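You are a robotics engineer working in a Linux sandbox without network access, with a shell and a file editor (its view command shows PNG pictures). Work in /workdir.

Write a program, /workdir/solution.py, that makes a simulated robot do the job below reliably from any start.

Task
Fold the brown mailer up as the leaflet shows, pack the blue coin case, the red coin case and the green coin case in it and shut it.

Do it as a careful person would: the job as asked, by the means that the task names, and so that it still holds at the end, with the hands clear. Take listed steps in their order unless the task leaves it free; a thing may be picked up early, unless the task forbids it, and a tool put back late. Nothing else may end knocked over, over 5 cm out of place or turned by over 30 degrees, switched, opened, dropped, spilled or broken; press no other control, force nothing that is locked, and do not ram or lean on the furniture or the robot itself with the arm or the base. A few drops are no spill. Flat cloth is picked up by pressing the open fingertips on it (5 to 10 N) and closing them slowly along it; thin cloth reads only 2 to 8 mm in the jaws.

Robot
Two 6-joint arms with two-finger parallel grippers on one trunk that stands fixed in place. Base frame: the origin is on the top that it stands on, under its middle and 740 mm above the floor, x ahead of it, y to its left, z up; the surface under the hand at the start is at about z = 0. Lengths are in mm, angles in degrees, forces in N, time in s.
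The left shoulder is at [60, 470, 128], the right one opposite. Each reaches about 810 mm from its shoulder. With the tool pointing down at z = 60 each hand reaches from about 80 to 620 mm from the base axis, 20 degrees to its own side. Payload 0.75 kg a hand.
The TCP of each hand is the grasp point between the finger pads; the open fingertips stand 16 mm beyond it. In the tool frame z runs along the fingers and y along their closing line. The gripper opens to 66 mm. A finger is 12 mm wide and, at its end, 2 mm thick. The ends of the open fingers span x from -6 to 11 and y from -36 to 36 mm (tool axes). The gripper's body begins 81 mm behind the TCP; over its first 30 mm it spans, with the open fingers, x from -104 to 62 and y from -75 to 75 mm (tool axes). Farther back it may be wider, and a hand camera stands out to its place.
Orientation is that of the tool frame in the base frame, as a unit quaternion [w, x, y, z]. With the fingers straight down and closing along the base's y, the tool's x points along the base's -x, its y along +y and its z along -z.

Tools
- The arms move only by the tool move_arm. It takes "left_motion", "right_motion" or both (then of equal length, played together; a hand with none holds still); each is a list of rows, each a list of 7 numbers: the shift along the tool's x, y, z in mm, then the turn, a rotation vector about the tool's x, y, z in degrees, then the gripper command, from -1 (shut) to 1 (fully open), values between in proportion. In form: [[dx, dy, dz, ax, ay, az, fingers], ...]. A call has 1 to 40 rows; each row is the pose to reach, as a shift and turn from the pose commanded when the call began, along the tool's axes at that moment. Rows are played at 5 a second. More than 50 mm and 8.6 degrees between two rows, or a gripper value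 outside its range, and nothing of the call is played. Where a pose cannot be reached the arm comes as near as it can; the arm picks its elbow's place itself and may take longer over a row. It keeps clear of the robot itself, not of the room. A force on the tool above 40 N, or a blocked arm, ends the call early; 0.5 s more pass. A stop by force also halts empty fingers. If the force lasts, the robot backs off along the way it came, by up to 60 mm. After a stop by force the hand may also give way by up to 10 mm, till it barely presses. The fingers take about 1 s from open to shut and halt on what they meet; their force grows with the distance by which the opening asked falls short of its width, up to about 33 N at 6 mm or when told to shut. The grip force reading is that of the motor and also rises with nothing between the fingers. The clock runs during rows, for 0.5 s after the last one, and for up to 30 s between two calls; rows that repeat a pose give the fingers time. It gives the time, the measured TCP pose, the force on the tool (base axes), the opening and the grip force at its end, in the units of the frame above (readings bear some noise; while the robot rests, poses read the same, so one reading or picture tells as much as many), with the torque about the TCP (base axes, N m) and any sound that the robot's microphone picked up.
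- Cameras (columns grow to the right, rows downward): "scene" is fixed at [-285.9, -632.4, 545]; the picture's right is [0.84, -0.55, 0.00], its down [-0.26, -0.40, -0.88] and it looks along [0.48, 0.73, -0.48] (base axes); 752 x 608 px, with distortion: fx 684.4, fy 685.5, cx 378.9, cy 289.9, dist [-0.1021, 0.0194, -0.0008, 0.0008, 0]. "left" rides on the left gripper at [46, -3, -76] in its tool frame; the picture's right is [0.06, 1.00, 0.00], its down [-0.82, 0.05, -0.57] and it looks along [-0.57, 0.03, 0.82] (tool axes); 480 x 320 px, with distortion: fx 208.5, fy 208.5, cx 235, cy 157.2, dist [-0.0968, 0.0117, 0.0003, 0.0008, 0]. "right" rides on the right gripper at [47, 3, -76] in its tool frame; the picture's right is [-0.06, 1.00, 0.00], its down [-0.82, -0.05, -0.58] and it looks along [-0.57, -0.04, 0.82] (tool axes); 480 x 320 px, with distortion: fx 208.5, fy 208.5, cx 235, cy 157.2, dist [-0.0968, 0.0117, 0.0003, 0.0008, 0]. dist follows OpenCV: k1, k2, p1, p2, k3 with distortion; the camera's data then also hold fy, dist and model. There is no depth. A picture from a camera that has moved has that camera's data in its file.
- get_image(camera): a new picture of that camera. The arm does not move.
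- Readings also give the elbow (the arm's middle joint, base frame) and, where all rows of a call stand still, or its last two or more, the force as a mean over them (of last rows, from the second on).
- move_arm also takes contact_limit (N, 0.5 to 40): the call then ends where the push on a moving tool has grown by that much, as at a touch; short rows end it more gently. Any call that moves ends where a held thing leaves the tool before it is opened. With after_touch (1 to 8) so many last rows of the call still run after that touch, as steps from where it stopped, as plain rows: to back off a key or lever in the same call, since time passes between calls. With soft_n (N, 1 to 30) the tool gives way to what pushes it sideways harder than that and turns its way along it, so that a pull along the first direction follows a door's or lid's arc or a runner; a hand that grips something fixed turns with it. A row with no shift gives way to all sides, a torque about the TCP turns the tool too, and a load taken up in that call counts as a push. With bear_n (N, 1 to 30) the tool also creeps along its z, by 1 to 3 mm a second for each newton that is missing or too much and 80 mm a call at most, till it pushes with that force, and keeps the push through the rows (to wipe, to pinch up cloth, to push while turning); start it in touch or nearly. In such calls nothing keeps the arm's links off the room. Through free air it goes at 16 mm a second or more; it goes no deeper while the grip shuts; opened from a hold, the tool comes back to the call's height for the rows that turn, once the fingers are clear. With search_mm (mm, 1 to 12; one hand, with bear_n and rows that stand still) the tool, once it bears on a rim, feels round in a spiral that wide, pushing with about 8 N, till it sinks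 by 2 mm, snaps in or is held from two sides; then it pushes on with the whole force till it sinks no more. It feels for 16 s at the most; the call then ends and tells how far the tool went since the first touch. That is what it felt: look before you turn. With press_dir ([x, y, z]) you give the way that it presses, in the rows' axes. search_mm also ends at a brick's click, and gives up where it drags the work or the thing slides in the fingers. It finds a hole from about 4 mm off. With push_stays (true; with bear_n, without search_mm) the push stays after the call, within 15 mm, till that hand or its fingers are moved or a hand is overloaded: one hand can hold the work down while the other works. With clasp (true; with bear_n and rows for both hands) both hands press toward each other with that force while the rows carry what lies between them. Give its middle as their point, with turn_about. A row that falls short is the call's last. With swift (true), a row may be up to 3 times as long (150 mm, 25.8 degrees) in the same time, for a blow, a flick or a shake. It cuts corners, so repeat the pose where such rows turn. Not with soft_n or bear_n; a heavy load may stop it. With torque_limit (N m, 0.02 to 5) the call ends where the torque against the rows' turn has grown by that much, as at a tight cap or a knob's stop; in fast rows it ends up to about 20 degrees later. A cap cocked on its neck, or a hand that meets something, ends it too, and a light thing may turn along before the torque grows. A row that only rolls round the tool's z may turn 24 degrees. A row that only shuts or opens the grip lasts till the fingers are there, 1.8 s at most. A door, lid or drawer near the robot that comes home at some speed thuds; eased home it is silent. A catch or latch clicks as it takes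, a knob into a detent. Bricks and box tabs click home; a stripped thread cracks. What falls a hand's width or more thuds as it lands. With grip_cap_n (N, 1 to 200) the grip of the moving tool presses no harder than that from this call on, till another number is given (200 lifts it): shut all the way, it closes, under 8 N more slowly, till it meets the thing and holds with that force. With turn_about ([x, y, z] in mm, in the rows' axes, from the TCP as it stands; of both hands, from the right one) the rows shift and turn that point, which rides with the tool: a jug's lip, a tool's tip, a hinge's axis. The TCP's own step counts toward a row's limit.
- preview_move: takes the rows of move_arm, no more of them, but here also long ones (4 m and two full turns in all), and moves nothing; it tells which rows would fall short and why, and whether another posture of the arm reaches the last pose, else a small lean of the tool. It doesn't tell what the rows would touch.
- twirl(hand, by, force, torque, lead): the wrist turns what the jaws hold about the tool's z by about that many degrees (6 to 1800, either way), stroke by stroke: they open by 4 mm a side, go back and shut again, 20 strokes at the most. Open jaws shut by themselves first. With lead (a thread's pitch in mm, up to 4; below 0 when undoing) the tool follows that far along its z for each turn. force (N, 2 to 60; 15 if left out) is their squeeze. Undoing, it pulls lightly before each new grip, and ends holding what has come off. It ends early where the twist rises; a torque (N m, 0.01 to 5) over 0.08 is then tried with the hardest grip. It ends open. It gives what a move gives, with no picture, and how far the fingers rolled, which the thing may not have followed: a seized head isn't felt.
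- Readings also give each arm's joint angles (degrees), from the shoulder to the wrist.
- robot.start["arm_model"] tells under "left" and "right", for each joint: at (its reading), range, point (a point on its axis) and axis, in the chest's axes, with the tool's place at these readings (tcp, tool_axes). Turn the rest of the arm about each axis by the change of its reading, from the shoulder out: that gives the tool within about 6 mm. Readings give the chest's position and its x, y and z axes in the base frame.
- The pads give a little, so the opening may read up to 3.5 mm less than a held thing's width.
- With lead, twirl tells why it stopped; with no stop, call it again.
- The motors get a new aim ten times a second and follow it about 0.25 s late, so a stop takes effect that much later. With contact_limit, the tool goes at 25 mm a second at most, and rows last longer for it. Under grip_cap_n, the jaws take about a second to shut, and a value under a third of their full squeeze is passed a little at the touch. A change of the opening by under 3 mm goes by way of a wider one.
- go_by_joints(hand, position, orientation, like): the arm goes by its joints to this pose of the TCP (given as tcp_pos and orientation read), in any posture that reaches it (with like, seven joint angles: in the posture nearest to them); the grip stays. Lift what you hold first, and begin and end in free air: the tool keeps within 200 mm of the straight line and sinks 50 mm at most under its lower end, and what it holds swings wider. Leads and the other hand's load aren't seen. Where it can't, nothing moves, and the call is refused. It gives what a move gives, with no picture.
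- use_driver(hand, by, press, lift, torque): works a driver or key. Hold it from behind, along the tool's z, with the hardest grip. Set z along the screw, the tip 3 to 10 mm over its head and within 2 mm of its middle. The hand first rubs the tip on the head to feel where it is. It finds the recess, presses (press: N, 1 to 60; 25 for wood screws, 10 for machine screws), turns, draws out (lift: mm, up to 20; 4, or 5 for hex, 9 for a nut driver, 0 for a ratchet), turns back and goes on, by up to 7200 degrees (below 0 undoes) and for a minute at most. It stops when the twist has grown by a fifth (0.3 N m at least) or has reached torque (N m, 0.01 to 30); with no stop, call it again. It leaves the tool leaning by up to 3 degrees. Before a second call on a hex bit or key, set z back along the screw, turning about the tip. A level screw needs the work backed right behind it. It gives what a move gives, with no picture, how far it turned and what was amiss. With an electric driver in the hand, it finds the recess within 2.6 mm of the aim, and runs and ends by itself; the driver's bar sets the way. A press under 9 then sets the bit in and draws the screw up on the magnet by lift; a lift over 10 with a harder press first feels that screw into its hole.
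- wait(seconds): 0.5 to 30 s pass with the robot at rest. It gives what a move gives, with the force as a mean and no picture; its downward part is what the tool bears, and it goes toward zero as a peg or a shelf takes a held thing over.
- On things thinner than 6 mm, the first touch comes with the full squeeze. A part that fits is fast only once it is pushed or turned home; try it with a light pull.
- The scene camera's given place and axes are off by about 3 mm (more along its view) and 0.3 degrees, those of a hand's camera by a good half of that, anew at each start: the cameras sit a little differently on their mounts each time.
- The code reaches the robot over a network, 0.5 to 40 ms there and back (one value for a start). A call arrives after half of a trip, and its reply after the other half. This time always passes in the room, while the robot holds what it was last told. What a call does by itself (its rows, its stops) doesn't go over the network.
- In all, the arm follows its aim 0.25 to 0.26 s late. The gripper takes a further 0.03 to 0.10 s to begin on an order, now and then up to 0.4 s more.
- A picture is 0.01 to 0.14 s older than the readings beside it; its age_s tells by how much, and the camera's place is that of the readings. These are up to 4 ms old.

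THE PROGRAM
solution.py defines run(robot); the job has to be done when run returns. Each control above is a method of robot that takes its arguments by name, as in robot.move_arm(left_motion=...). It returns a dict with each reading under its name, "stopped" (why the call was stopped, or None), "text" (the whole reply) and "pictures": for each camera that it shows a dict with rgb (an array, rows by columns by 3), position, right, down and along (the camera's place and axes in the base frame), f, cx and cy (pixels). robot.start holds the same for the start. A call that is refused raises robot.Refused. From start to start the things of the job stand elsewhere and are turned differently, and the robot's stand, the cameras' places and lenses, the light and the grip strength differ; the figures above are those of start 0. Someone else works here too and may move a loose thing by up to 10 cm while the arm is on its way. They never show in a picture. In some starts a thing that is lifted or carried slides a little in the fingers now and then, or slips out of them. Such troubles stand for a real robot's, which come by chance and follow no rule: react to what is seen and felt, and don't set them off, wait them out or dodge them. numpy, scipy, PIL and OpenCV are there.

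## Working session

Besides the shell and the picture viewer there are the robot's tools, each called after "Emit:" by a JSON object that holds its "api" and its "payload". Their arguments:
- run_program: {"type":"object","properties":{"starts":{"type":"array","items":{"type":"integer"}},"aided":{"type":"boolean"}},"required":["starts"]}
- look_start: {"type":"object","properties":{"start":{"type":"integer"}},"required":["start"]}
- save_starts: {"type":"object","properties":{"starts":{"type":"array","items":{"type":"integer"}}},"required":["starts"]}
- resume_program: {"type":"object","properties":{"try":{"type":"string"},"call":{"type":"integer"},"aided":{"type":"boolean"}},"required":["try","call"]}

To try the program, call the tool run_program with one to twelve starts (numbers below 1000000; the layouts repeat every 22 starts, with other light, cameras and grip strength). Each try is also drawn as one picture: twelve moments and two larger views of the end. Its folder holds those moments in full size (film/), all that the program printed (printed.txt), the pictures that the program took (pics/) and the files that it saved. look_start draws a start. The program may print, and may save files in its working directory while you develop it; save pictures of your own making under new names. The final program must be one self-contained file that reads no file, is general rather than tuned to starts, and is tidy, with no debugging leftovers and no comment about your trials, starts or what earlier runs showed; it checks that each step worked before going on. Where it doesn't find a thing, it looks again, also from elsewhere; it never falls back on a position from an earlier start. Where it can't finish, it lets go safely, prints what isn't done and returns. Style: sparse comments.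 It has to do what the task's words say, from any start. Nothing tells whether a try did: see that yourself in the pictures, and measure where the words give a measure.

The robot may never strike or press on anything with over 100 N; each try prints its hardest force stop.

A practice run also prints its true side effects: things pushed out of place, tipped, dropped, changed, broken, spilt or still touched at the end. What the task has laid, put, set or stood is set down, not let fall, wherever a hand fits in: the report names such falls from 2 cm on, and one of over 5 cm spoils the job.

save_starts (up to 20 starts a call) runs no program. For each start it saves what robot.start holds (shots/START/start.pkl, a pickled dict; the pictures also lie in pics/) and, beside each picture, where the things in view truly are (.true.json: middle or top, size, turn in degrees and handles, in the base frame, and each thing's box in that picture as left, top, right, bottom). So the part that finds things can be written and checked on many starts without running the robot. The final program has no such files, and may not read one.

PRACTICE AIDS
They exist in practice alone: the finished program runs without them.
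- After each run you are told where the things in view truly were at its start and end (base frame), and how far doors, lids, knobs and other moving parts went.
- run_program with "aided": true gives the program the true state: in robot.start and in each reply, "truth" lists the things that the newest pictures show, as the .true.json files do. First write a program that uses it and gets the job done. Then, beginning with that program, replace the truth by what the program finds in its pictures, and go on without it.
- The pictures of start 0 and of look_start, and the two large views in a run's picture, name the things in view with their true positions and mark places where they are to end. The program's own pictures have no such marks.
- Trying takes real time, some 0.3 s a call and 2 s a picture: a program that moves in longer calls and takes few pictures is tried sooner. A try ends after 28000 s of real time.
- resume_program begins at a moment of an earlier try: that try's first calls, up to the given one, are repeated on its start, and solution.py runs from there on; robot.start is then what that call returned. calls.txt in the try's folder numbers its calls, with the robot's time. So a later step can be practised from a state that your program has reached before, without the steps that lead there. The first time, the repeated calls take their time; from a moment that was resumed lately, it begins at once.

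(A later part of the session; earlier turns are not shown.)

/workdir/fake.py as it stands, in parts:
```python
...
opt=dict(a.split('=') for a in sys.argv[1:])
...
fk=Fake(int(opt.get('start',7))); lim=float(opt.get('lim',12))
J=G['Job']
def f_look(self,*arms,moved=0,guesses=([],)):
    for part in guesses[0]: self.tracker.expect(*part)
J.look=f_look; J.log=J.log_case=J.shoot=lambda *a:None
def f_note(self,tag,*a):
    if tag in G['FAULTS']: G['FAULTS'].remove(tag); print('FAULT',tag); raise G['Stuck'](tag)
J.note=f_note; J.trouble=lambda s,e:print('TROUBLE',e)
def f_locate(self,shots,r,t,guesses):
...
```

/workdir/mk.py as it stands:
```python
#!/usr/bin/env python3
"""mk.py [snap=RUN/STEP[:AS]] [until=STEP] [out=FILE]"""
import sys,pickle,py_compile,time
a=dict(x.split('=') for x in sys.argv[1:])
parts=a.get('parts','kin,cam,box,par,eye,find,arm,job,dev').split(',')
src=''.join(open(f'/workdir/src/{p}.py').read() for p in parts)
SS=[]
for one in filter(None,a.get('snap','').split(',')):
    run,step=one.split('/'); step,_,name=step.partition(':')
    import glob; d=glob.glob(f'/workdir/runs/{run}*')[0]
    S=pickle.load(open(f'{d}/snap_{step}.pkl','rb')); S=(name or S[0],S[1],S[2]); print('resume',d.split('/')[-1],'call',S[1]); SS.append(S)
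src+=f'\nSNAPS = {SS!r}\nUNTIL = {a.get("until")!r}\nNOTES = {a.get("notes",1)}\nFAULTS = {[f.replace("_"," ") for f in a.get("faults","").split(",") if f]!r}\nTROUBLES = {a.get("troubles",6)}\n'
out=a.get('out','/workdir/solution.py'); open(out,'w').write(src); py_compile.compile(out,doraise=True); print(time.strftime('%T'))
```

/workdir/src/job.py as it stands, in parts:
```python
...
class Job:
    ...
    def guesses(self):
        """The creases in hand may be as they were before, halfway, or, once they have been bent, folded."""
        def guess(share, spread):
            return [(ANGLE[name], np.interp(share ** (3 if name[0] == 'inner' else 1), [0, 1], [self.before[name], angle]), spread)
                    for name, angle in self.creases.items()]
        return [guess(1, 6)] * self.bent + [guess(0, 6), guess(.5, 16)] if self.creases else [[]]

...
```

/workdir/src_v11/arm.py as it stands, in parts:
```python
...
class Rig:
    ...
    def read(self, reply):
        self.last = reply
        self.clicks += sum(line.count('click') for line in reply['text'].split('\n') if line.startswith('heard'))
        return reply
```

```bash
cd /workdir; python3 - <<'EOF'
s=open('fake.py').read()
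s=s.replace("""def f_look(self,*arms,moved=0,guesses=([],)):
    for part in guesses[0]:""","""def f_look(self,*arms,moved=0,guesses=([],),also=()):
    fs=[f.function for f in inspect.stack()]
    if 'lid_in' in fs: guesses=[guesses[-1 if getattr(fk,'home',0) else int(opt.get('lid',1))]]
    for part in guesses[0]:""")
s=s.replace("def f_note(self,tag,*a):\n","def f_note(self,tag,*a):\n    if tag=='home': fk.home=1\n")
open('fake.py','w').write(s)
EOF
timeout 250 python3 fake.py start=20 lim=9 2>&1 | grep -E "lid|ERROR|TROUBLE|GAVE|Error" | cut -c1-220 | tail -30; echo ----; timeout 250 python3 fake.py start=20 lim=9 faults=entered troubles=3 2>&1 | grep -E "lid|ERROR|TROUBLE|GAVE|Error" | cut -c1-220 | tail -30; ./mk.py troubles=5 faults=mix
```

```text
  t=153 press_back<attempt  n=16 L:tuck/motor=-23@9 L:tuck/rail=-15@10 L:lid/g1=-14@8 L:lid/g-1=-11@7 L:lid/rail=-10@11 L:wingR/big=7@12
  t=163 press_back<attempt  n=12 L:tuck/motor=-22@5 L:tuck/rail=-14@7 L:lid/g-1=-13@7 L:lid/g1=-13@6 L:lid/rail=-10@2 L:lid/cam=-6@5
  t=480 lower_lid<shut_lid<attempt  n=20 L:tuck/g1=-14@15 L:lid/g1=-4@14
  t=484 lower_lid<shut_lid<attempt  n=5 L:tuck/rail=-15@4
  t=486 lower_lid<shut_lid<attempt  n=2 L:tuck/rail=-13@0
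  t=487 lower_lid<shut_lid<attempt  n=8 L:tuck/big=-21@7 L:tuck/rail=-12@2 L:lid/rail=3@7
  t=492 lower_lid<shut_lid<attempt  n=4 L:tuck/rail=-15@1 L:tuck/g1=-7@3 L:lid/rail=4@0
  t=493 press_lid<shut_lid<attempt swift n=6 L:tuck/g1=-6@1 L:tuck/rail=2@3
  t=495 press_lid<shut_lid<attempt  n=7 L:tuck/rail=-15@4 L:tuck/big=-15@6 L:lid/rail=8@3
  t=502 press_lid<shut_lid<attempt  n=4 L:tuck/rail=-15@3 L:tuck/big=-14@0
  t=503 press_lid<shut_lid<attempt swift n=4 L:tuck/rail=-15@0
  t=504 shut_lid<attempt swift n=4 R:back/f1=7@0 R:lid/f1=8@0
----
  t=153 press_back<attempt  n=16 L:tuck/motor=-23@9 L:tuck/rail=-15@10 L:lid/g1=-14@8 L:lid/g-1=-11@7 L:lid/rail=-10@11 L:wingR/big=7@12
  t=163 press_back<attempt  n=12 L:tuck/motor=-22@5 L:tuck/rail=-14@7 L:lid/g-1=-13@7 L:lid/g1=-13@6 L:lid/rail=-10@2 L:lid/cam=-6@5
  t=480 lower_lid<shut_lid<attempt  n=20 L:tuck/g1=-14@15 L:lid/g1=-4@14
  t=484 lower_lid<shut_lid<attempt  n=5 L:tuck/rail=-15@4
TROUBLE entered
  t=514 lower_lid<shut_lid<attempt swift n=8 L:tuck/f1=8@7 L:lid/f1=8@7
  t=519 lower_lid<shut_lid<attempt  n=5 L:lid/g1=-13@4 L:tuck/g1=-12@4 L:tuck/g-1=-11@2
  t=521 lower_lid<shut_lid<attempt  n=2 L:tuck/g1=-11@0 L:lid/g1=-10@0
  t=522 lower_lid<shut_lid<attempt  n=8 L:lid/g1=-14@6 L:tuck/g1=-14@3 L:tuck/cam=-5@7
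  t=527 lower_lid<shut_lid<attempt  n=4 L:lid/g1=-12@0 L:tuck/g1=-2@2
  t=528 press_lid<shut_lid<attempt swift n=6 L:tuck/f1=-10@4 L:lid/f1=-9@1
  t=530 press_lid<shut_lid<attempt  n=7 L:tuck/g1=-13@3 L:tuck/g-1=-13@6 L:lid/g1=1@2 L:lid/rail=2@6
  t=537 press_lid<shut_lid<attempt  n=4 L:tuck/g-1=-13@0 L:lid/rail=5@0 L:lid/g1=6@1
  t=538 press_lid<shut_lid<attempt swift n=4 L:tuck/g1=-11@0 L:tuck/f1=-10@1 L:tuck/f-1=-4@2 L:lid/g1=6@0
  t=539 shut_lid<attempt swift n=4 R:back/f1=7@0 R:lid/f1=9@0
  t=544 lid_in<shut_lid<attempt swift n=7 L:tuck/f1=-0@0
15:01:16
```

Emit:
{"api": "run_program", "payload": {"starts": [138,140,144,145,146,147,148,149,150,151,152,153], "aided": true}}

```text
start 138: the program ran to its end; ended at 576 s after 405 calls; force stops 0; side effects: none; picture: runs/078_start138/film.png
truly, at the start (base frame, mm): brown mailer middle [57.0, 178.0, 2.0], turned -75.0 degrees; blue coin case middle [63.0, -183.0, 12.0], turned -89.0 degrees; brown mailer inside top [61.0, 179.0, 3.0], turned -75.0 degrees; red coin case middle [148.0, -186.0, 12.0], turned -97.0 degrees; green coin case middle [233.0, -189.0, 12.0], turned -86.0 degrees; red cloth middle [432.0, 130.0, 10.0], its own corners [[387.0, 323.0, 1.0], [374.0, -62.0, 1.0], [503.0, -63.0, 1.0], [478.0, 325.0, 2.0]], 41% lying open; brown mailer right lid wing middle [246.0, 122.0, 2.0], turned to 0.0 degrees (shut 90.0, open 0.0); brown tray middle [460.0, -230.0, 15.0], turned -90.0 degrees; brown mailer tuck flap middle [295.0, 243.0, 2.0], turned to -0.0 degrees (shut 90.0, open 0.0); brown mailer lid middle [219.0, 222.0, 2.0], turned to -0.0 degrees (shut 90.0, open 0.0); brown mailer right back ear middle [167.0, 90.0, 2.0], turned to 0.0 degrees (shut 90.0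, open 0.0); grey goods tray middle [148.0, -186.0, 6.0], turned -92.0 degrees; brown mailer back wall middle [139.0, 200.0, 2.0], turned to -0.0 degrees (shut 90.0, open 0.0); leaflet middle [622.0, 152.0, 133.0], turned -94.0 degrees; brown mailer right wall top middle [98.0, 29.0, 2.0], turned to 0.0 degrees (shut 90.0, open 0.0); brown mailer right outer wall middle [89.0, 60.0, 2.0], turned to -0.0 degrees (shut 90.0, open 0.0)
truly, at the end (base frame, mm): brown mailer back wall middle [254.0, 100.0, 31.0], turned to 85.4 degrees (shut 90.0, open 0.0); brown mailer lid middle [205.0, 116.0, 59.0], turned to 94.6 degrees (shut 90.0, open 0.0); brown mailer right back ear middle [203.0, 22.0, 31.0], turned to 89.5 degrees (shut 90.0, open 0.0); brown mailer right lid wing middle [179.0, 41.0, 38.0], turned to 96.6 degrees (shut 90.0, open 0.0); brown mailer right wall top middle [171.0, 32.0, 60.0], turned to 78.1 degrees (shut 90.0, open 0.0); brown mailer right inner wall middle [172.0, 36.0, 32.0], turned to 101.0 degrees (shut 90.0, open 0.0); brown mailer right outer wall middle [170.0, 29.0, 31.0], turned to 89.6 degrees (shut 90.0, open 0.0); brown mailer left lid wing middle [230.0, 192.0, 38.0], turned to 96.4 degrees (shut 90.0, open 0.0); brown mailer left wall top middle [228.0, 203.0, 60.0], turned to 80.1 degrees (shut 90.0, open 0.0); red cloth middle [432.0, 130.0, 10.0], its own corners [[387.0, 323.0, 1.0], [374.0, -62.0, 1.0], [503.0, -63.0, 1.0], [478.0, 325.0, 2.0]], 41% lying open; brown mailer left inner wall middle [227.0, 200.0, 32.0], turned to 99.1 degrees (shut 90.0, open 0.0); brown mailer left outer wall middle [229.0, 207.0, 31.0], turned to 89.6 degrees (shut 90.0, open 0.0); brown mailer right front ear middle [140.0, 43.0, 31.0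], turned to 89.5 degrees (shut 90.0, open 0.0); brown mailer tuck flap middle [152.0, 134.0, 34.0], turned to 83.9 degrees (shut 90.0, open 0.0); brown mailer front wall middle [145.0, 136.0, 30.0], turned to 86.2 degrees (shut 90.0, open 0.0); grey goods tray middle [148.0, -186.0, 6.0], turned -92.0 degrees
truly, parts that move: brown mailer right lid wing turns from 90 (shut) to 0 (open) degrees: 0 at the start, -0.6 to 167.2 on the way, 96.6 at the end; brown mailer tuck flap turns from 90 (shut) to 0 (open) degrees: -0 at the start, -0.1 to 99.7 on the way, 83.9 at the end; brown mailer lid turns from 90 (shut) to 0 (open) degrees: -0 at the start, -0.1 to 94.6 on the way, 94.6 at the end; brown mailer right back ear turns from 90 (shut) to 0 (open) degrees: 0 at the start, -21.4 to 153.6 on the way, 89.5 at the end; brown mailer back wall turns from 90 (shut) to 0 (open) degrees: -0 at the start, -0.1 to 145.5 on the way, 85.4 at the end; brown mailer right wall top turns from 90 (shut) to 0 (open) degrees: 0 at the start, 0 to 89.6 on the way, 78.1 at the end; brown mailer right outer wall turns from 90 (shut) to 0 (open) degrees: -0 at the start, -0.7 to 90.5 on the way, 89.6 at the end; brown mailer left back ear turns from 90 (shut) to 0 (open) degrees: 0 at the start, -8 to 158.3 on the way, 89.7 at the end
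Letting go: the left hand did not get hold.

start 140: the program ran to its end; ended at 557 s after 387 calls; force stops 0; side effects: none; picture: runs/078_start140/film.png
truly, at the start (base frame, mm): brown mailer middle [64.0, 169.0, 2.0], turned -109.0 degrees; blue coin case middle [147.0, -106.0, 12.0], turned -176.0 degrees; brown mailer inside top [68.0, 168.0, 3.0], turned -109.0 degrees; red coin case middle [148.0, -191.0, 12.0], turned 176.0 degrees; green coin case middle [149.0, -276.0, 12.0], turned -173.0 degrees; brown mailer tuck flap middle [298.0, 91.0, 2.0], turned to -0.0 degrees (shut 90.0, open 0.0); red cloth middle [432.0, 180.0, 10.0], its own corners [[387.0, 373.0, 1.0], [374.0, -13.0, 1.0], [503.0, -13.0, 1.0], [478.0, 375.0, 2.0]], 41% lying open; brown mailer lid middle [223.0, 116.0, 2.0], turned to -0.0 degrees (shut 90.0, open 0.0); brown mailer left lid wing middle [256.0, 213.0, 2.0], turned to 0.0 degrees (shut 90.0, open 0.0); brown tray middle [460.0, -180.0, 15.0], turned -90.0 degrees; brown mailer right lid wing middle [190.0, 18.0, 2.0], turned to 0.0 degrees (shut 90.0, open 0.0); brown mailer back wall middle [144.0, 142.0, 2.0], turned to -0.0 degrees (shut 90.0, open 0.0); grey goods tray middle [148.0, -191.0, 6.0], turned -179.0 degrees; brown mailer left back ear middle [179.0, 251.0, 2.0], turned to 0.0 degrees (shut 90.0, open 0.0); leaflet middle [621.0, 177.0, 133.0], turned -92.0 degrees; brown mailer right back ear middle [106.0, 34.0, 2.0], turned to 0.0 degrees (shut 90.0, open 0.0)
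truly, at the end (base frame, mm): brown mailer back wall middle [254.0, 104.0, 31.0], turned to 88.4 degrees (shut 90.0, open 0.0); brown mailer lid middle [204.0, 121.0, 59.0], turned to 92.0 degrees (shut 90.0, open 0.0); brown mailer right back ear middle [202.0, 26.0, 30.0], turned to 89.5 degrees (shut 90.0, open 0.0); brown mailer right lid wing middle [178.0, 46.0, 38.0], turned to 97.6 degrees (shut 90.0, open 0.0); brown mailer right wall top middle [172.0, 37.0, 60.0], turned to 78.1 degrees (shut 90.0, open 0.0); brown mailer right inner wall middle [173.0, 40.0, 32.0], turned to 101.1 degrees (shut 90.0, open 0.0); brown mailer right outer wall middle [171.0, 33.0, 31.0], turned to 89.6 degrees (shut 90.0, open 0.0); brown mailer left lid wing middle [229.0, 196.0, 38.0], turned to 97.1 degrees (shut 90.0, open 0.0); brown mailer left wall top middle [230.0, 207.0, 60.0], turned to 79.3 degrees (shut 90.0, open 0.0); brown mailer left inner wall middle [229.0, 204.0, 32.0], turned to 99.9 degrees (shut 90.0, open 0.0); brown mailer left outer wall middle [231.0, 210.0, 31.0], turned to 89.6 degrees (shut 90.0, open 0.0); brown mailer tuck flap middle [152.0, 139.0, 33.0], turned to 87.2 degrees (shut 90.0, open 0.0); brown mailer front wall middle [147.0, 140.0, 30.0], turned to 88.0 degrees (shut 90.0, open 0.0); red cloth middle [432.0, 180.0, 10.0], its own corners [[387.0, 373.0, 1.0], [374.0, -13.0, 1.0], [503.0, -13.0, 1.0], [478.0, 375.0, 2.0]], 41% lying open; brown tray middle [460.0, -180.0, 15.0], turned -90.0 degrees; grey goods tray middle [148.0, -191.0, 6.0], turned -179.0 degrees
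truly, parts that move: brown mailer tuck flap turns from 90 (shut) to 0 (open) degrees: -0 at the start, -0 to 109.5 on the way, 87.2 at the end; brown mailer lid turns from 90 (shut) to 0 (open) degrees: -0 at the start, -0 to 92 on the way, 92 at the end; brown mailer left lid wing turns from 90 (shut) to 0 (open) degrees: 0 at the start, 0 to 167.9 on the way, 97.1 at the end; brown mailer right lid wing turns from 90 (shut) to 0 (open) degrees: 0 at the start, 0 to 168.9 on the way, 97.6 at the end; brown mailer back wall turns from 90 (shut) to 0 (open) degrees: -0 at the start, -0 to 147.9 on the way, 88.4 at the end; brown mailer left back ear turns from 90 (shut) to 0 (open) degrees: 0 at the start, -11.5 to 155.8 on the way, 89.7 at the end; brown mailer right back ear turns from 90 (shut) to 0 (open) degrees: 0 at the start, -27.8 to 154.8 on the way, 89.5 at the end; brown mailer left outer wall turns from 90 (shut) to 0 (open) degrees: -0 at the start, -0 to 90.5 on the way, 89.6 at the end

start 144: the program ran to its end; ended at 583 s after 403 calls; force stops 0; side effects: none; picture: runs/078_start144/film.png
truly, at the start (base frame, mm): brown mailer middle [90.0, 258.0, 2.0], turned -64.0 degrees; blue coin case middle [56.0, -153.0, 12.0], turned -89.0 degrees; brown mailer inside top [94.0, 259.0, 3.0], turned -64.0 degrees; red coin case middle [141.0, -157.0, 12.0], turned -97.0 degrees; green coin case middle [226.0, -160.0, 12.0], turned -86.0 degrees; brown mailer right inner wall middle [172.0, 90.0, 2.0], turned to 0.0 degrees (shut 90.0, open 0.0); brown mailer right wall top middle [158.0, 118.0, 2.0], turned to 0.0 degrees (shut 90.0, open 0.0); full nickel tube middle [415.0, 512.0, 42.0], turned 90.0 degrees; brown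 mailer tuck flap middle [312.0, 366.0, 2.0], turned to -0.0 degrees (shut 90.0, open 0.0); brown mailer right back ear middle [215.0, 191.0, 2.0], turned to 0.0 degrees (shut 90.0, open 0.0); brown mailer right outer wall middle [144.0, 147.0, 2.0], turned to -0.0 degrees (shut 90.0, open 0.0); white push cap middle [350.0, 512.0, 7.0], turned 90.0 degrees; brown mailer lid middle [241.0, 331.0, 2.0], turned to -0.0 degrees (shut 90.0, open 0.0); grey goods tray middle [141.0, -157.0, 6.0], turned -92.0 degrees; brown tray middle [460.0, -130.0, 15.0], turned -90.0 degrees; full nickel tube middle [415.0, 575.0, 42.0], turned 90.0 degrees
truly, at the end (base frame, mm): brown mailer left wall top middle [232.0, 204.0, 60.0], turned to 79.4 degrees (shut 90.0, open 0.0); brown mailer right wall top middle [171.0, 35.0, 60.0], turned to 77.9 degrees (shut 90.0, open 0.0); grey goods tray middle [141.0, -157.0, 6.0], turned -92.0 degrees; brown mailer right outer wall middle [170.0, 31.0, 31.0], turned to 89.6 degrees (shut 90.0, open 0.0); brown mailer right lid wing middle [177.0, 44.0, 38.0], turned to 96.6 degrees (shut 90.0, open 0.0); brown mailer right inner wall middle [172.0, 38.0, 32.0], turned to 101.3 degrees (shut 90.0, open 0.0); brown mailer left lid wing middle [232.0, 193.0, 38.0], turned to 97.3 degrees (shut 90.0, open 0.0); brown mailer left outer wall middle [233.0, 207.0, 31.0], turned to 89.6 degrees (shut 90.0, open 0.0); brown mailer left inner wall middle [231.0, 201.0, 32.0], turned to 99.8 degrees (shut 90.0, open 0.0); brown mailer lid middle [205.0, 118.0, 59.0], turned to 92.5 degrees (shut 90.0, open 0.0); brown mailer back wall middle [255.0, 100.0, 31.0], turned to 87.7 degrees (shut 90.0, open 0.0); brown mailer front wall middle [148.0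, 139.0, 30.0], turned to 87.5 degrees (shut 90.0, open 0.0); brown tray middle [460.0, -130.0, 15.0], turned -90.0 degrees; yellow plug middle [248.0, -356.0, 6.0], turned 0.0 degrees; yellow plug middle [202.0, -356.0, 6.0], turned 0.0 degrees; red cloth middle [432.0, 230.0, 10.0], its own corners [[387.0, 423.0, 1.0], [374.0, 37.0, 1.0], [503.0, 37.0, 1.0], [478.0, 425.0, 2.0]], 41% lying open
truly, parts that move: brown mailer right inner wall turns from 90 (shut) to 0 (open) degrees: 0 at the start, 0 to 119.3 on the way, 101.3 at the end; brown mailer right wall top turns from 90 (shut) to 0 (open) degrees: 0 at the start, 0 to 90.3 on the way, 77.9 at the end; brown mailer tuck flap turns from 90 (shut) to 0 (open) degrees: -0 at the start, -0 to 101.2 on the way, 86.5 at the end; brown mailer right back ear turns from 90 (shut) to 0 (open) degrees: 0 at the start, -27.6 to 151.1 on the way, 89.5 at the end; brown mailer right outer wall turns from 90 (shut) to 0 (open) degrees: -0 at the start, -1.4 to 90.6 on the way, 89.6 at the end; brown mailer lid turns from 90 (shut) to 0 (open) degrees: -0 at the start, -0 to 92.5 on the way, 92.5 at the end; brown mailer front wall turns from 90 (shut) to 0 (open) degrees: 0 at the start, 0 to 140.8 on the way, 87.5 at the end; brown mailer back wall turns from 90 (shut) to 0 (open) degrees: -0 at the start, -0 to 147.7 on the way, 87.7 at the end
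Letting go: injected at lowered.

start 145: the program ran to its end; ended at 586 s after 406 calls; force stops 0; side effects: none; picture: runs/078_start145/film.png
truly, at the start (base frame, mm): brown mailer middle [93.0, 196.0, 2.0], turned -73.0 degrees; blue coin case middle [211.0, -319.0, 12.0], turned 55.0 degrees; red coin case middle [144.0, -266.0, 12.0], turned 47.0 degrees; green coin case middle [78.0, -213.0, 12.0], turned 58.0 degrees; red cloth middle [432.0, 130.0, 10.0], its own corners [[387.0, 323.0, 1.0], [374.0, -63.0, 1.0], [503.0, -63.0, 1.0], [478.0, 325.0, 2.0]], 41% lying open; brown mailer right lid wing middle [284.0, 146.0, 2.0], turned to 0.0 degrees (shut 90.0, open 0.0); brown mailer right back ear middle [205.0, 111.0, 2.0], turned to 0.0 degrees (shut 90.0, open 0.0); leaflet middle [607.0, 104.0, 133.0], turned -90.0 degrees; brown mailer right inner wall middle [147.0, 18.0, 2.0], turned to 0.0 degrees (shut 90.0, open 0.0); brown mailer right wall top middle [138.0, 48.0, 2.0], turned to 0.0 degrees (shut 90.0, open 0.0); brown mailer right outer wall middle [128.0, 79.0, 2.0], turned to -0.0 degrees (shut 90.0, open 0.0); brown mailer lid middle [253.0, 245.0, 2.0], turned to -0.0 degrees (shut 90.0, open 0.0); brown mailer tuck flap middle [329.0, 268.0, 2.0], turned to -0.0 degrees (shut 90.0, open 0.0); brown mailer back wall middle [174.0, 221.0, 2.0], turned to -0.0 degrees (shut 90.0, open 0.0); brown tray middle [460.0, -230.0, 15.0], turned -90.0 degrees; grey goods tray middle [144.0, -266.0, 6.0], turned 52.0 degrees
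truly, at the end (base frame, mm): brown mailer middle [216.0, 118.0, 2.0], turned -110.0 degrees; brown mailer left wall top middle [247.0, 202.0, 60.0], turned to 79.7 degrees (shut 90.0, open 0.0); brown mailer right wall top middle [185.0, 33.0, 60.0], turned to 78.1 degrees (shut 90.0, open 0.0); brown mailer right outer wall middle [184.0, 30.0, 31.0], turned to 89.6 degrees (shut 90.0, open 0.0); brown mailer right lid wing middle [192.0, 42.0, 38.0], turned to 96.5 degrees (shut 90.0, open 0.0); brown mailer right inner wall middle [187.0, 36.0, 32.0], turned to 101.0 degrees (shut 90.0, open 0.0); brown mailer left lid wing middle [247.0, 191.0, 38.0], turned to 96.2 degrees (shut 90.0, open 0.0); brown mailer left outer wall middle [249.0, 205.0, 31.0], turned to 89.6 degrees (shut 90.0, open 0.0); brown mailer left inner wall middle [246.0, 199.0, 32.0], turned to 99.4 degrees (shut 90.0, open 0.0); brown mailer right front ear middle [155.0, 44.0, 31.0], turned to 89.5 degrees (shut 90.0, open 0.0); brown mailer lid middle [220.0, 116.0, 59.0], turned to 92.6 degrees (shut 90.0, open 0.0); grey goods tray middle [144.0, -266.0, 6.0], turned 52.0 degrees; brown mailer back wall middle [270.0, 98.0, 31.0], turned to 87.5 degrees (shut 90.0, open 0.0); brown mailer tuck flap middle [168.0, 135.0, 34.0], turned to 86.3 degrees (shut 90.0, open 0.0); brown mailer front wall middle [163.0, 137.0, 30.0], turned to 86.8 degrees (shut 90.0, open 0.0); brown tray middle [460.0, -230.0, 15.0], turned -90.0 degrees
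truly, parts that move: brown mailer right lid wing turns from 90 (shut) to 0 (open) degrees: 0 at the start, 0 to 167.1 on the way, 96.5 at the end; brown mailer right back ear turns from 90 (shut) to 0 (open) degrees: 0 at the start, -26.1 to 156.9 on the way, 89.5 at the end; brown mailer right inner wall turns from 90 (shut) to 0 (open) degrees: 0 at the start, 0 to 119.3 on the way, 101 at the end; brown mailer right wall top turns from 90 (shut) to 0 (open) degrees: 0 at the start, 0 to 91.7 on the way, 78.1 at the end; brown mailer right outer wall turns from 90 (shut) to 0 (open) degrees: -0 at the start, -1 to 90.5 on the way, 89.6 at the end; brown mailer lid turns from 90 (shut) to 0 (open) degrees: -0 at the start, -0.1 to 92.6 on the way, 92.6 at the end; brown mailer tuck flap turns from 90 (shut) to 0 (open) degrees: -0 at the start, -0 to 104 on the way, 86.3 at the end; brown mailer back wall turns from 90 (shut) to 0 (open) degrees: -0 at the start, -0 to 147.3 on the way, 87.5 at the end
Letting go: injected at entered.

start 146: the program ran to its end; ended at 571 s after 398 calls; force stops 0; side effects: none; picture: runs/078_start146/film.png
truly, at the start (base frame, mm): brown mailer middle [58.0, 242.0, 2.0], turned -54.0 degrees; blue coin case middle [213.0, -137.0, 12.0], turned 98.0 degrees; brown mailer inside top [61.0, 244.0, 3.0], turned -54.0 degrees; red coin case middle [128.0, -144.0, 12.0], turned 90.0 degrees; green coin case middle [44.0, -151.0, 12.0], turned 101.0 degrees; full nickel tube middle [415.0, 512.0, 42.0], turned 90.0 degrees; brown mailer right inner wall middle [167.0, 90.0, 2.0], turned to 0.0 degrees (shut 90.0, open 0.0); white push cap middle [350.0, 512.0, 7.0], turned 90.0 degrees; full nickel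 tube middle [415.0, 575.0, 42.0], turned 90.0 degrees; white push cap middle [350.0, 575.0, 7.0], turned 90.0 degrees; brown mailer tuck flap middle [258.0, 386.0, 2.0], turned to -0.0 degrees (shut 90.0, open 0.0); brown tray middle [460.0, -130.0, 15.0], turned -90.0 degrees; grey goods tray middle [128.0, -144.0, 6.0], turned 95.0 degrees; brown mailer right outer wall middle [129.0, 142.0, 2.0], turned to -0.0 degrees (shut 90.0, open 0.0); full nickel tube middle [415.0, 637.0, 42.0], turned 90.0 degrees; brown mailer right back ear middle [192.0, 198.0, 2.0], turned to 0.0 degrees (shut 90.0, open 0.0)
truly, at the end (base frame, mm): brown mailer right wall top middle [185.0, 35.0, 60.0], turned to 78.8 degrees (shut 90.0, open 0.0); brown mailer left wall top middle [247.0, 204.0, 60.0], turned to 79.9 degrees (shut 90.0, open 0.0); grey goods tray middle [128.0, -144.0, 6.0], turned 95.0 degrees; brown mailer right outer wall middle [183.0, 32.0, 31.0], turned to 89.6 degrees (shut 90.0, open 0.0); brown mailer right lid wing middle [191.0, 44.0, 37.0], turned to 95.6 degrees (shut 90.0, open 0.0); brown mailer right inner wall middle [186.0, 39.0, 32.0], turned to 100.4 degrees (shut 90.0, open 0.0); brown mailer left lid wing middle [246.0, 193.0, 37.0], turned to 97.4 degrees (shut 90.0, open 0.0); brown mailer left outer wall middle [248.0, 208.0, 31.0], turned to 89.6 degrees (shut 90.0, open 0.0); brown mailer left inner wall middle [246.0, 201.0, 32.0], turned to 99.2 degrees (shut 90.0, open 0.0); brown mailer lid middle [219.0, 119.0, 58.0], turned to 92.9 degrees (shut 90.0, open 0.0); brown mailer back wall middle [269.0, 100.0, 31.0], turned to 88.1 degrees (shut 90.0, open 0.0); brown mailer tuck flap middle [167.0, 138.0, 32.0], turned to 86.1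 degrees (shut 90.0, open 0.0); brown mailer front wall middle [162.0, 140.0, 30.0], turned to 86.7 degrees (shut 90.0, open 0.0); brown tray middle [460.0, -130.0, 15.0], turned -90.0 degrees; yellow plug middle [248.0, -356.0, 6.0], turned 0.0 degrees; yellow plug middle [202.0, -356.0, 6.0], turned 0.0 degrees
truly, parts that move: brown mailer right inner wall turns from 90 (shut) to 0 (open) degrees: 0 at the start, 0 to 116.6 on the way, 100.4 at the end; brown mailer tuck flap turns from 90 (shut) to 0 (open) degrees: -0 at the start, -0.3 to 105.7 on the way, 86.1 at the end; brown mailer right outer wall turns from 90 (shut) to 0 (open) degrees: -0 at the start, -2.1 to 90.5 on the way, 89.6 at the end; brown mailer right back ear turns from 90 (shut) to 0 (open) degrees: 0 at the start, -27.6 to 154.7 on the way, 89.5 at the end; brown mailer back wall turns from 90 (shut) to 0 (open) degrees: -0 at the start, -0 to 147.7 on the way, 88.1 at the end; brown mailer front wall turns from 90 (shut) to 0 (open) degrees: 0 at the start, 0 to 140.6 on the way, 86.7 at the end; brown mailer right front ear turns from 90 (shut) to 0 (open) degrees: -0 at the start, -12.2 to 159.6 on the way, 89.5 at the end; brown mailer lid turns from 90 (shut) to 0 (open) degrees: -0 at the start, -0 to 92.9 on the way, 92.9 at the end
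Letting go: injected at lowered.

start 147: the program ran to its end; ended at 558 s after 379 calls; force stops 0; side effects: none; picture: runs/078_start147/film.png
truly, at the start (base frame, mm): brown mailer middle [59.0, 179.0, 2.0], turned -101.0 degrees; blue coin case middle [59.0, -228.0, 12.0], turned -98.0 degrees; brown mailer inside top [63.0, 178.0, 3.0], turned -101.0 degrees; red coin case middle [142.0, -244.0, 12.0], turned -106.0 degrees; green coin case middle [226.0, -259.0, 12.0], turned -95.0 degrees; brown mailer tuck flap middle [301.0, 130.0, 2.0], turned to -0.0 degrees (shut 90.0, open 0.0); red cloth middle [432.0, 130.0, 10.0], its own corners [[387.0, 323.0, 1.0], [374.0, -63.0, 1.0], [503.0, -63.0, 1.0], [478.0, 325.0, 2.0]], 41% lying open; brown mailer right lid wing middle [204.0, 45.0, 2.0], turned to 0.0 degrees (shut 90.0, open 0.0); brown mailer lid middle [223.0, 146.0, 2.0], turned to -0.0 degrees (shut 90.0, open 0.0); brown mailer right back ear middle [118.0, 51.0, 2.0], turned to 0.0 degrees (shut 90.0, open 0.0); brown tray middle [460.0, -230.0, 15.0], turned -90.0 degrees; leaflet middle [619.0, 138.0, 133.0], turned -93.0 degrees; brown mailer left lid wing middle [245.0, 247.0, 2.0], turned to 0.0 degrees (shut 90.0, open 0.0); brown mailer back wall middle [142.0, 162.0, 2.0], turned to -0.0 degrees (shut 90.0, open 0.0); grey goods tray middle [142.0, -244.0, 6.0], turned -101.0 degrees; ring light middle [465.0, -480.0, 126.0], turned -90.0 degrees
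truly, at the end (base frame, mm): brown mailer back wall middle [253.0, 108.0, 31.0], turned to 87.6 degrees (shut 90.0, open 0.0); brown mailer lid middle [203.0, 125.0, 59.0], turned to 92.4 degrees (shut 90.0, open 0.0); brown mailer right back ear middle [200.0, 30.0, 30.0], turned to 89.5 degrees (shut 90.0, open 0.0); brown mailer right lid wing middle [176.0, 50.0, 38.0], turned to 96.5 degrees (shut 90.0, open 0.0); brown mailer right wall top middle [170.0, 41.0, 60.0], turned to 79.4 degrees (shut 90.0, open 0.0); brown mailer right inner wall middle [171.0, 44.0, 32.0], turned to 99.7 degrees (shut 90.0, open 0.0); brown mailer right outer wall middle [169.0, 38.0, 31.0], turned to 89.6 degrees (shut 90.0, open 0.0); brown mailer left lid wing middle [228.0, 200.0, 38.0], turned to 96.9 degrees (shut 90.0, open 0.0); brown mailer left wall top middle [228.0, 211.0, 60.0], turned to 79.8 degrees (shut 90.0, open 0.0); red cloth middle [432.0, 130.0, 10.0], its own corners [[387.0, 323.0, 1.0], [374.0, -63.0, 1.0], [503.0, -63.0, 1.0], [478.0, 325.0, 2.0]], 41% lying open; brown mailer left inner wall middle [227.0, 208.0, 32.0], turned to 99.4 degrees (shut 90.0, open 0.0); brown mailer left outer wall middle [229.0, 215.0, 31.0], turned to 89.6 degrees (shut 90.0, open 0.0); brown mailer tuck flap middle [151.0, 143.0, 34.0], turned to 86.4 degrees (shut 90.0, open 0.0); brown mailer front wall middle [145.0, 145.0, 30.0], turned to 86.5 degrees (shut 90.0, open 0.0); white push cap middle [350.0, 412.0, 7.0], turned 90.0 degrees; full nickel tube middle [415.0, 412.0, 42.0], turned 90.0 degrees
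truly, parts that move: brown mailer tuck flap turns from 90 (shut) to 0 (open) degrees: -0 at the start, -0 to 107.2 on the way, 86.4 at the end; brown mailer right lid wing turns from 90 (shut) to 0 (open) degrees: 0 at the start, -1.3 to 167 on the way, 96.5 at the end; brown mailer lid turns from 90 (shut) to 0 (open) degrees: -0 at the start, -0 to 92.4 on the way, 92.4 at the end; brown mailer right back ear turns from 90 (shut) to 0 (open) degrees: 0 at the start, -27 to 155.6 on the way, 89.5 at the end; brown mailer left lid wing turns from 90 (shut) to 0 (open) degrees: 0 at the start, 0 to 167.6 on the way, 96.9 at the end; brown mailer back wall turns from 90 (shut) to 0 (open) degrees: -0 at the start, -0 to 147.5 on the way, 87.6 at the end; brown mailer left outer wall turns from 90 (shut) to 0 (open) degrees: -0 at the start, -0 to 90.5 on the way, 89.6 at the end; brown mailer left wall top turns from 90 (shut) to 0 (open) degrees: 0 at the start, -0.5 to 91.5 on the way, 79.8 at the end

start 148: the program ran to its end; ended at 620 s after 431 calls; force stops 0; side effects: none; picture: runs/078_start148/film.png
truly, at the start (base frame, mm): brown mailer middle [129.0, 183.0, 2.0], turned -99.0 degrees; blue coin case middle [196.0, -314.0, 12.0], turned 24.0 degrees; brown mailer inside top [133.0, 182.0, 3.0], turned -99.0 degrees; red coin case middle [166.0, -235.0, 12.0], turned 16.0 degrees; green coin case middle [135.0, -155.0, 12.0], turned 27.0 degrees; brown mailer right lid wing middle [280.0, 55.0, 2.0], turned to -0.0 degrees (shut 90.0, open 0.0); brown mailer tuck flap middle [373.0, 146.0, 3.0], turned to 0.1 degrees (shut 90.0, open 0.0); red cloth middle [431.0, 130.0, 10.0], its own corners [[387.0, 323.0, 1.0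], [374.0, -62.0, 1.0], [503.0, -63.0, 1.0], [478.0, 325.0, 2.0]], 41% lying open; brown mailer lid middle [295.0, 158.0, 2.0], turned to 0.4 degrees (shut 90.0, open 0.0); brown mailer right back ear middle [194.0, 57.0, 2.0], turned to -0.0 degrees (shut 90.0, open 0.0); brown mailer back wall middle [213.0, 170.0, 2.0], turned to 0.2 degrees (shut 90.0, open 0.0); brown tray middle [460.0, -230.0, 15.0], turned -90.0 degrees; brown mailer left lid wing middle [311.0, 260.0, 2.0], turned to -0.0 degrees (shut 90.0, open 0.0); leaflet middle [619.0, 125.0, 133.0], turned -93.0 degrees; grey goods tray middle [166.0, -235.0, 6.0], turned 21.0 degrees; brown mailer left back ear middle [229.0, 283.0, 2.0], turned to -0.0 degrees (shut 90.0, open 0.0)
truly, at the end (base frame, mm): brown mailer right wall top middle [176.0, 35.0, 60.0], turned to 80.5 degrees (shut 90.0, open 0.0); brown mailer left wall top middle [228.0, 208.0, 60.0], turned to 80.7 degrees (shut 90.0, open 0.0); brown mailer right outer wall middle [175.0, 32.0, 31.0], turned to 89.6 degrees (shut 90.0, open 0.0); brown mailer right lid wing middle [183.0, 45.0, 37.0], turned to 97.7 degrees (shut 90.0, open 0.0); brown mailer right inner wall middle [177.0, 39.0, 32.0], turned to 98.7 degrees (shut 90.0, open 0.0); brown mailer left lid wing middle [228.0, 196.0, 37.0], turned to 97.6 degrees (shut 90.0, open 0.0); brown mailer left outer wall middle [229.0, 211.0, 31.0], turned to 89.6 degrees (shut 90.0, open 0.0); brown mailer left inner wall middle [227.0, 204.0, 32.0], turned to 98.5 degrees (shut 90.0, open 0.0); grey goods tray middle [166.0, -236.0, 6.0], turned 21.0 degrees; brown mailer lid middle [206.0, 120.0, 58.0], turned to 94.0 degrees (shut 90.0, open 0.0); brown mailer back wall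 middle [256.0, 105.0, 31.0], turned to 87.2 degrees (shut 90.0, open 0.0); brown mailer tuck flap middle [153.0, 136.0, 32.0], turned to 84.9 degrees (shut 90.0, open 0.0); brown mailer front wall middle [147.0, 138.0, 30.0], turned to 86.8 degrees (shut 90.0, open 0.0); brown tray middle [460.0, -230.0, 15.0], turned -90.0 degrees; white push cap middle [350.0, 413.0, 7.0], turned 90.0 degrees; full nickel tube middle [415.0, 413.0, 42.0], turned 90.0 degrees
truly, parts that move: brown mailer right lid wing turns from 90 (shut) to 0 (open) degrees: -0 at the start, -0.3 to 168.9 on the way, 97.7 at the end; brown mailer tuck flap turns from 90 (shut) to 0 (open) degrees: 0.1 at the start, -0.4 to 103.4 on the way, 84.9 at the end; brown mailer lid turns from 90 (shut) to 0 (open) degrees: 0.4 at the start, 0.1 to 94 on the way, 94 at the end; brown mailer right back ear turns from 90 (shut) to 0 (open) degrees: -0 at the start, -31.5 to 155.7 on the way, 89.5 at the end; brown mailer back wall turns from 90 (shut) to 0 (open) degrees: 0.2 at the start, 0 to 149.2 on the way, 87.2 at the end; brown mailer left lid wing turns from 90 (shut) to 0 (open) degrees: -0 at the start, -0.1 to 168.9 on the way, 97.6 at the end; brown mailer left back ear turns from 90 (shut) to 0 (open) degrees: -0 at the start, -13.4 to 159.3 on the way, 89.6 at the end; brown mailer front wall turns from 90 (shut) to 0 (open) degrees: -0 at the start, -0 to 144.1 on the way, 86.8 at the end
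Letting go: injected at lowered.

start 149: the program ran to its end; ended at 597 s after 418 calls; force stops 0; side effects: none; picture: runs/078_start149/film.png
truly, at the start (base frame, mm): brown mailer middle [136.0, 144.0, 2.0], turned -104.0 degrees; blue coin case middle [247.0, -248.0, 12.0], turned 97.0 degrees; brown mailer inside top [140.0, 143.0, 3.0], turned -104.0 degrees; red coin case middle [162.0, -253.0, 12.0], turned 89.0 degrees; green coin case middle [78.0, -258.0, 12.0], turned 100.0 degrees; brown mailer right lid wing middle [276.0, 4.0, 2.0], turned to -0.0 degrees (shut 90.0, open 0.0); brown mailer right back ear middle [190.0, 13.0, 2.0], turned to -0.0 degrees (shut 90.0, open 0.0); brown mailer lid middle [299.0, 105.0, 2.0], turned to 0.4 degrees (shut 90.0, open 0.0); brown mailer tuck flap middle [376.0, 86.0, 3.0], turned to 0.1 degrees (shut 90.0, open 0.0); brown mailer back wall middle [219.0, 124.0, 2.0], turned to 0.2 degrees (shut 90.0, open 0.0); red cloth middle [432.0, 80.0, 10.0], its own corners [[387.0, 273.0, 1.0], [374.0, -112.0, 1.0], [503.0, -113.0, 1.0], [478.0, 275.0, 2.0]], 41% lying open; brown mailer right outer wall middle [108.0, 25.0, 2.0], turned to 0.0 degrees (shut 90.0, open 0.0); brown mailer right wall top middle [100.0, -7.0, 2.0], turned to -0.0 degrees (shut 90.0, open 0.0); brown mailer right inner wall middle [93.0, -37.0, 2.0], turned to -0.0 degrees (shut 90.0, open 0.0); brown mailer left lid wing middle [324.0, 205.0, 2.0], turned to -0.0 degrees (shut 90.0, open 0.0); brown tray middle [460.0, -280.0, 15.0], turned -90.0 degrees
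truly, at the end (base frame, mm): brown mailer middle [200.0, 121.0, 2.0], turned -109.0 degrees; brown mailer back wall middle [254.0, 103.0, 31.0], turned to 87.5 degrees (shut 90.0, open 0.0); brown mailer lid middle [204.0, 120.0, 59.0], turned to 93.3 degrees (shut 90.0, open 0.0); brown mailer right back ear middle [202.0, 25.0, 30.0], turned to 89.5 degrees (shut 90.0, open 0.0); brown mailer right lid wing middle [178.0, 45.0, 38.0], turned to 96.9 degrees (shut 90.0, open 0.0); brown mailer right wall top middle [171.0, 35.0, 60.0], turned to 80.5 degrees (shut 90.0, open 0.0); brown mailer right inner wall middle [172.0, 39.0, 32.0], turned to 98.7 degrees (shut 90.0, open 0.0); brown mailer right outer wall middle [170.0, 32.0, 31.0], turned to 89.6 degrees (shut 90.0, open 0.0); brown mailer left lid wing middle [229.0, 195.0, 38.0], turned to 97.6 degrees (shut 90.0, open 0.0); brown mailer left wall top middle [229.0, 207.0, 60.0], turned to 80.2 degrees (shut 90.0, open 0.0); brown mailer left inner wall middle [227.0, 203.0, 32.0], turned to 99.0 degrees (shut 90.0, open 0.0); red cloth middle [452.0, 79.0, 10.0], its own corners [[369.0, 253.0, 1.0], [366.0, -99.0, 1.0], [500.0, -114.0, 1.0], [490.0, 274.0, 2.0]], 45% lying open; brown mailer left outer wall middle [230.0, 210.0, 31.0], turned to 89.6 degrees (shut 90.0, open 0.0); brown mailer tuck flap middle [151.0, 137.0, 32.0], turned to 85.6 degrees (shut 90.0, open 0.0); brown mailer front wall middle [146.0, 139.0, 30.0], turned to 86.8 degrees (shut 90.0, open 0.0); white push cap middle [350.0, 363.0, 7.0], turned 90.0 degrees
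truly, parts that move: brown mailer right lid wing turns from 90 (shut) to 0 (open) degrees: -0 at the start, -0.2 to 167.8 on the way, 96.9 at the end; brown mailer right back ear turns from 90 (shut) to 0 (open) degrees: -0 at the start, -28.5 to 156.8 on the way, 89.5 at the end; brown mailer lid turns from 90 (shut) to 0 (open) degrees: 0.4 at the start, -0.1 to 93.3 on the way, 93.3 at the end; brown mailer tuck flap turns from 90 (shut) to 0 (open) degrees: 0.1 at the start, 0.1 to 108.4 on the way, 85.6 at the end; brown mailer back wall turns from 90 (shut) to 0 (open) degrees: 0.2 at the start, 0 to 148.4 on the way, 87.5 at the end; brown mailer right outer wall turns from 90 (shut) to 0 (open) degrees: 0 at the start, -0.3 to 90.5 on the way, 89.6 at the end; brown mailer right wall top turns from 90 (shut) to 0 (open) degrees: -0 at the start, -0 to 92.5 on the way, 80.5 at the end; brown mailer right inner wall turns from 90 (shut) to 0 (open) degrees: -0 at the start, -0 to 109.6 on the way, 98.7 at the end

start 150: the program ran to its end; ended at 572 s after 407 calls; force stops 0; side effects: none; picture: runs/078_start150/film.png
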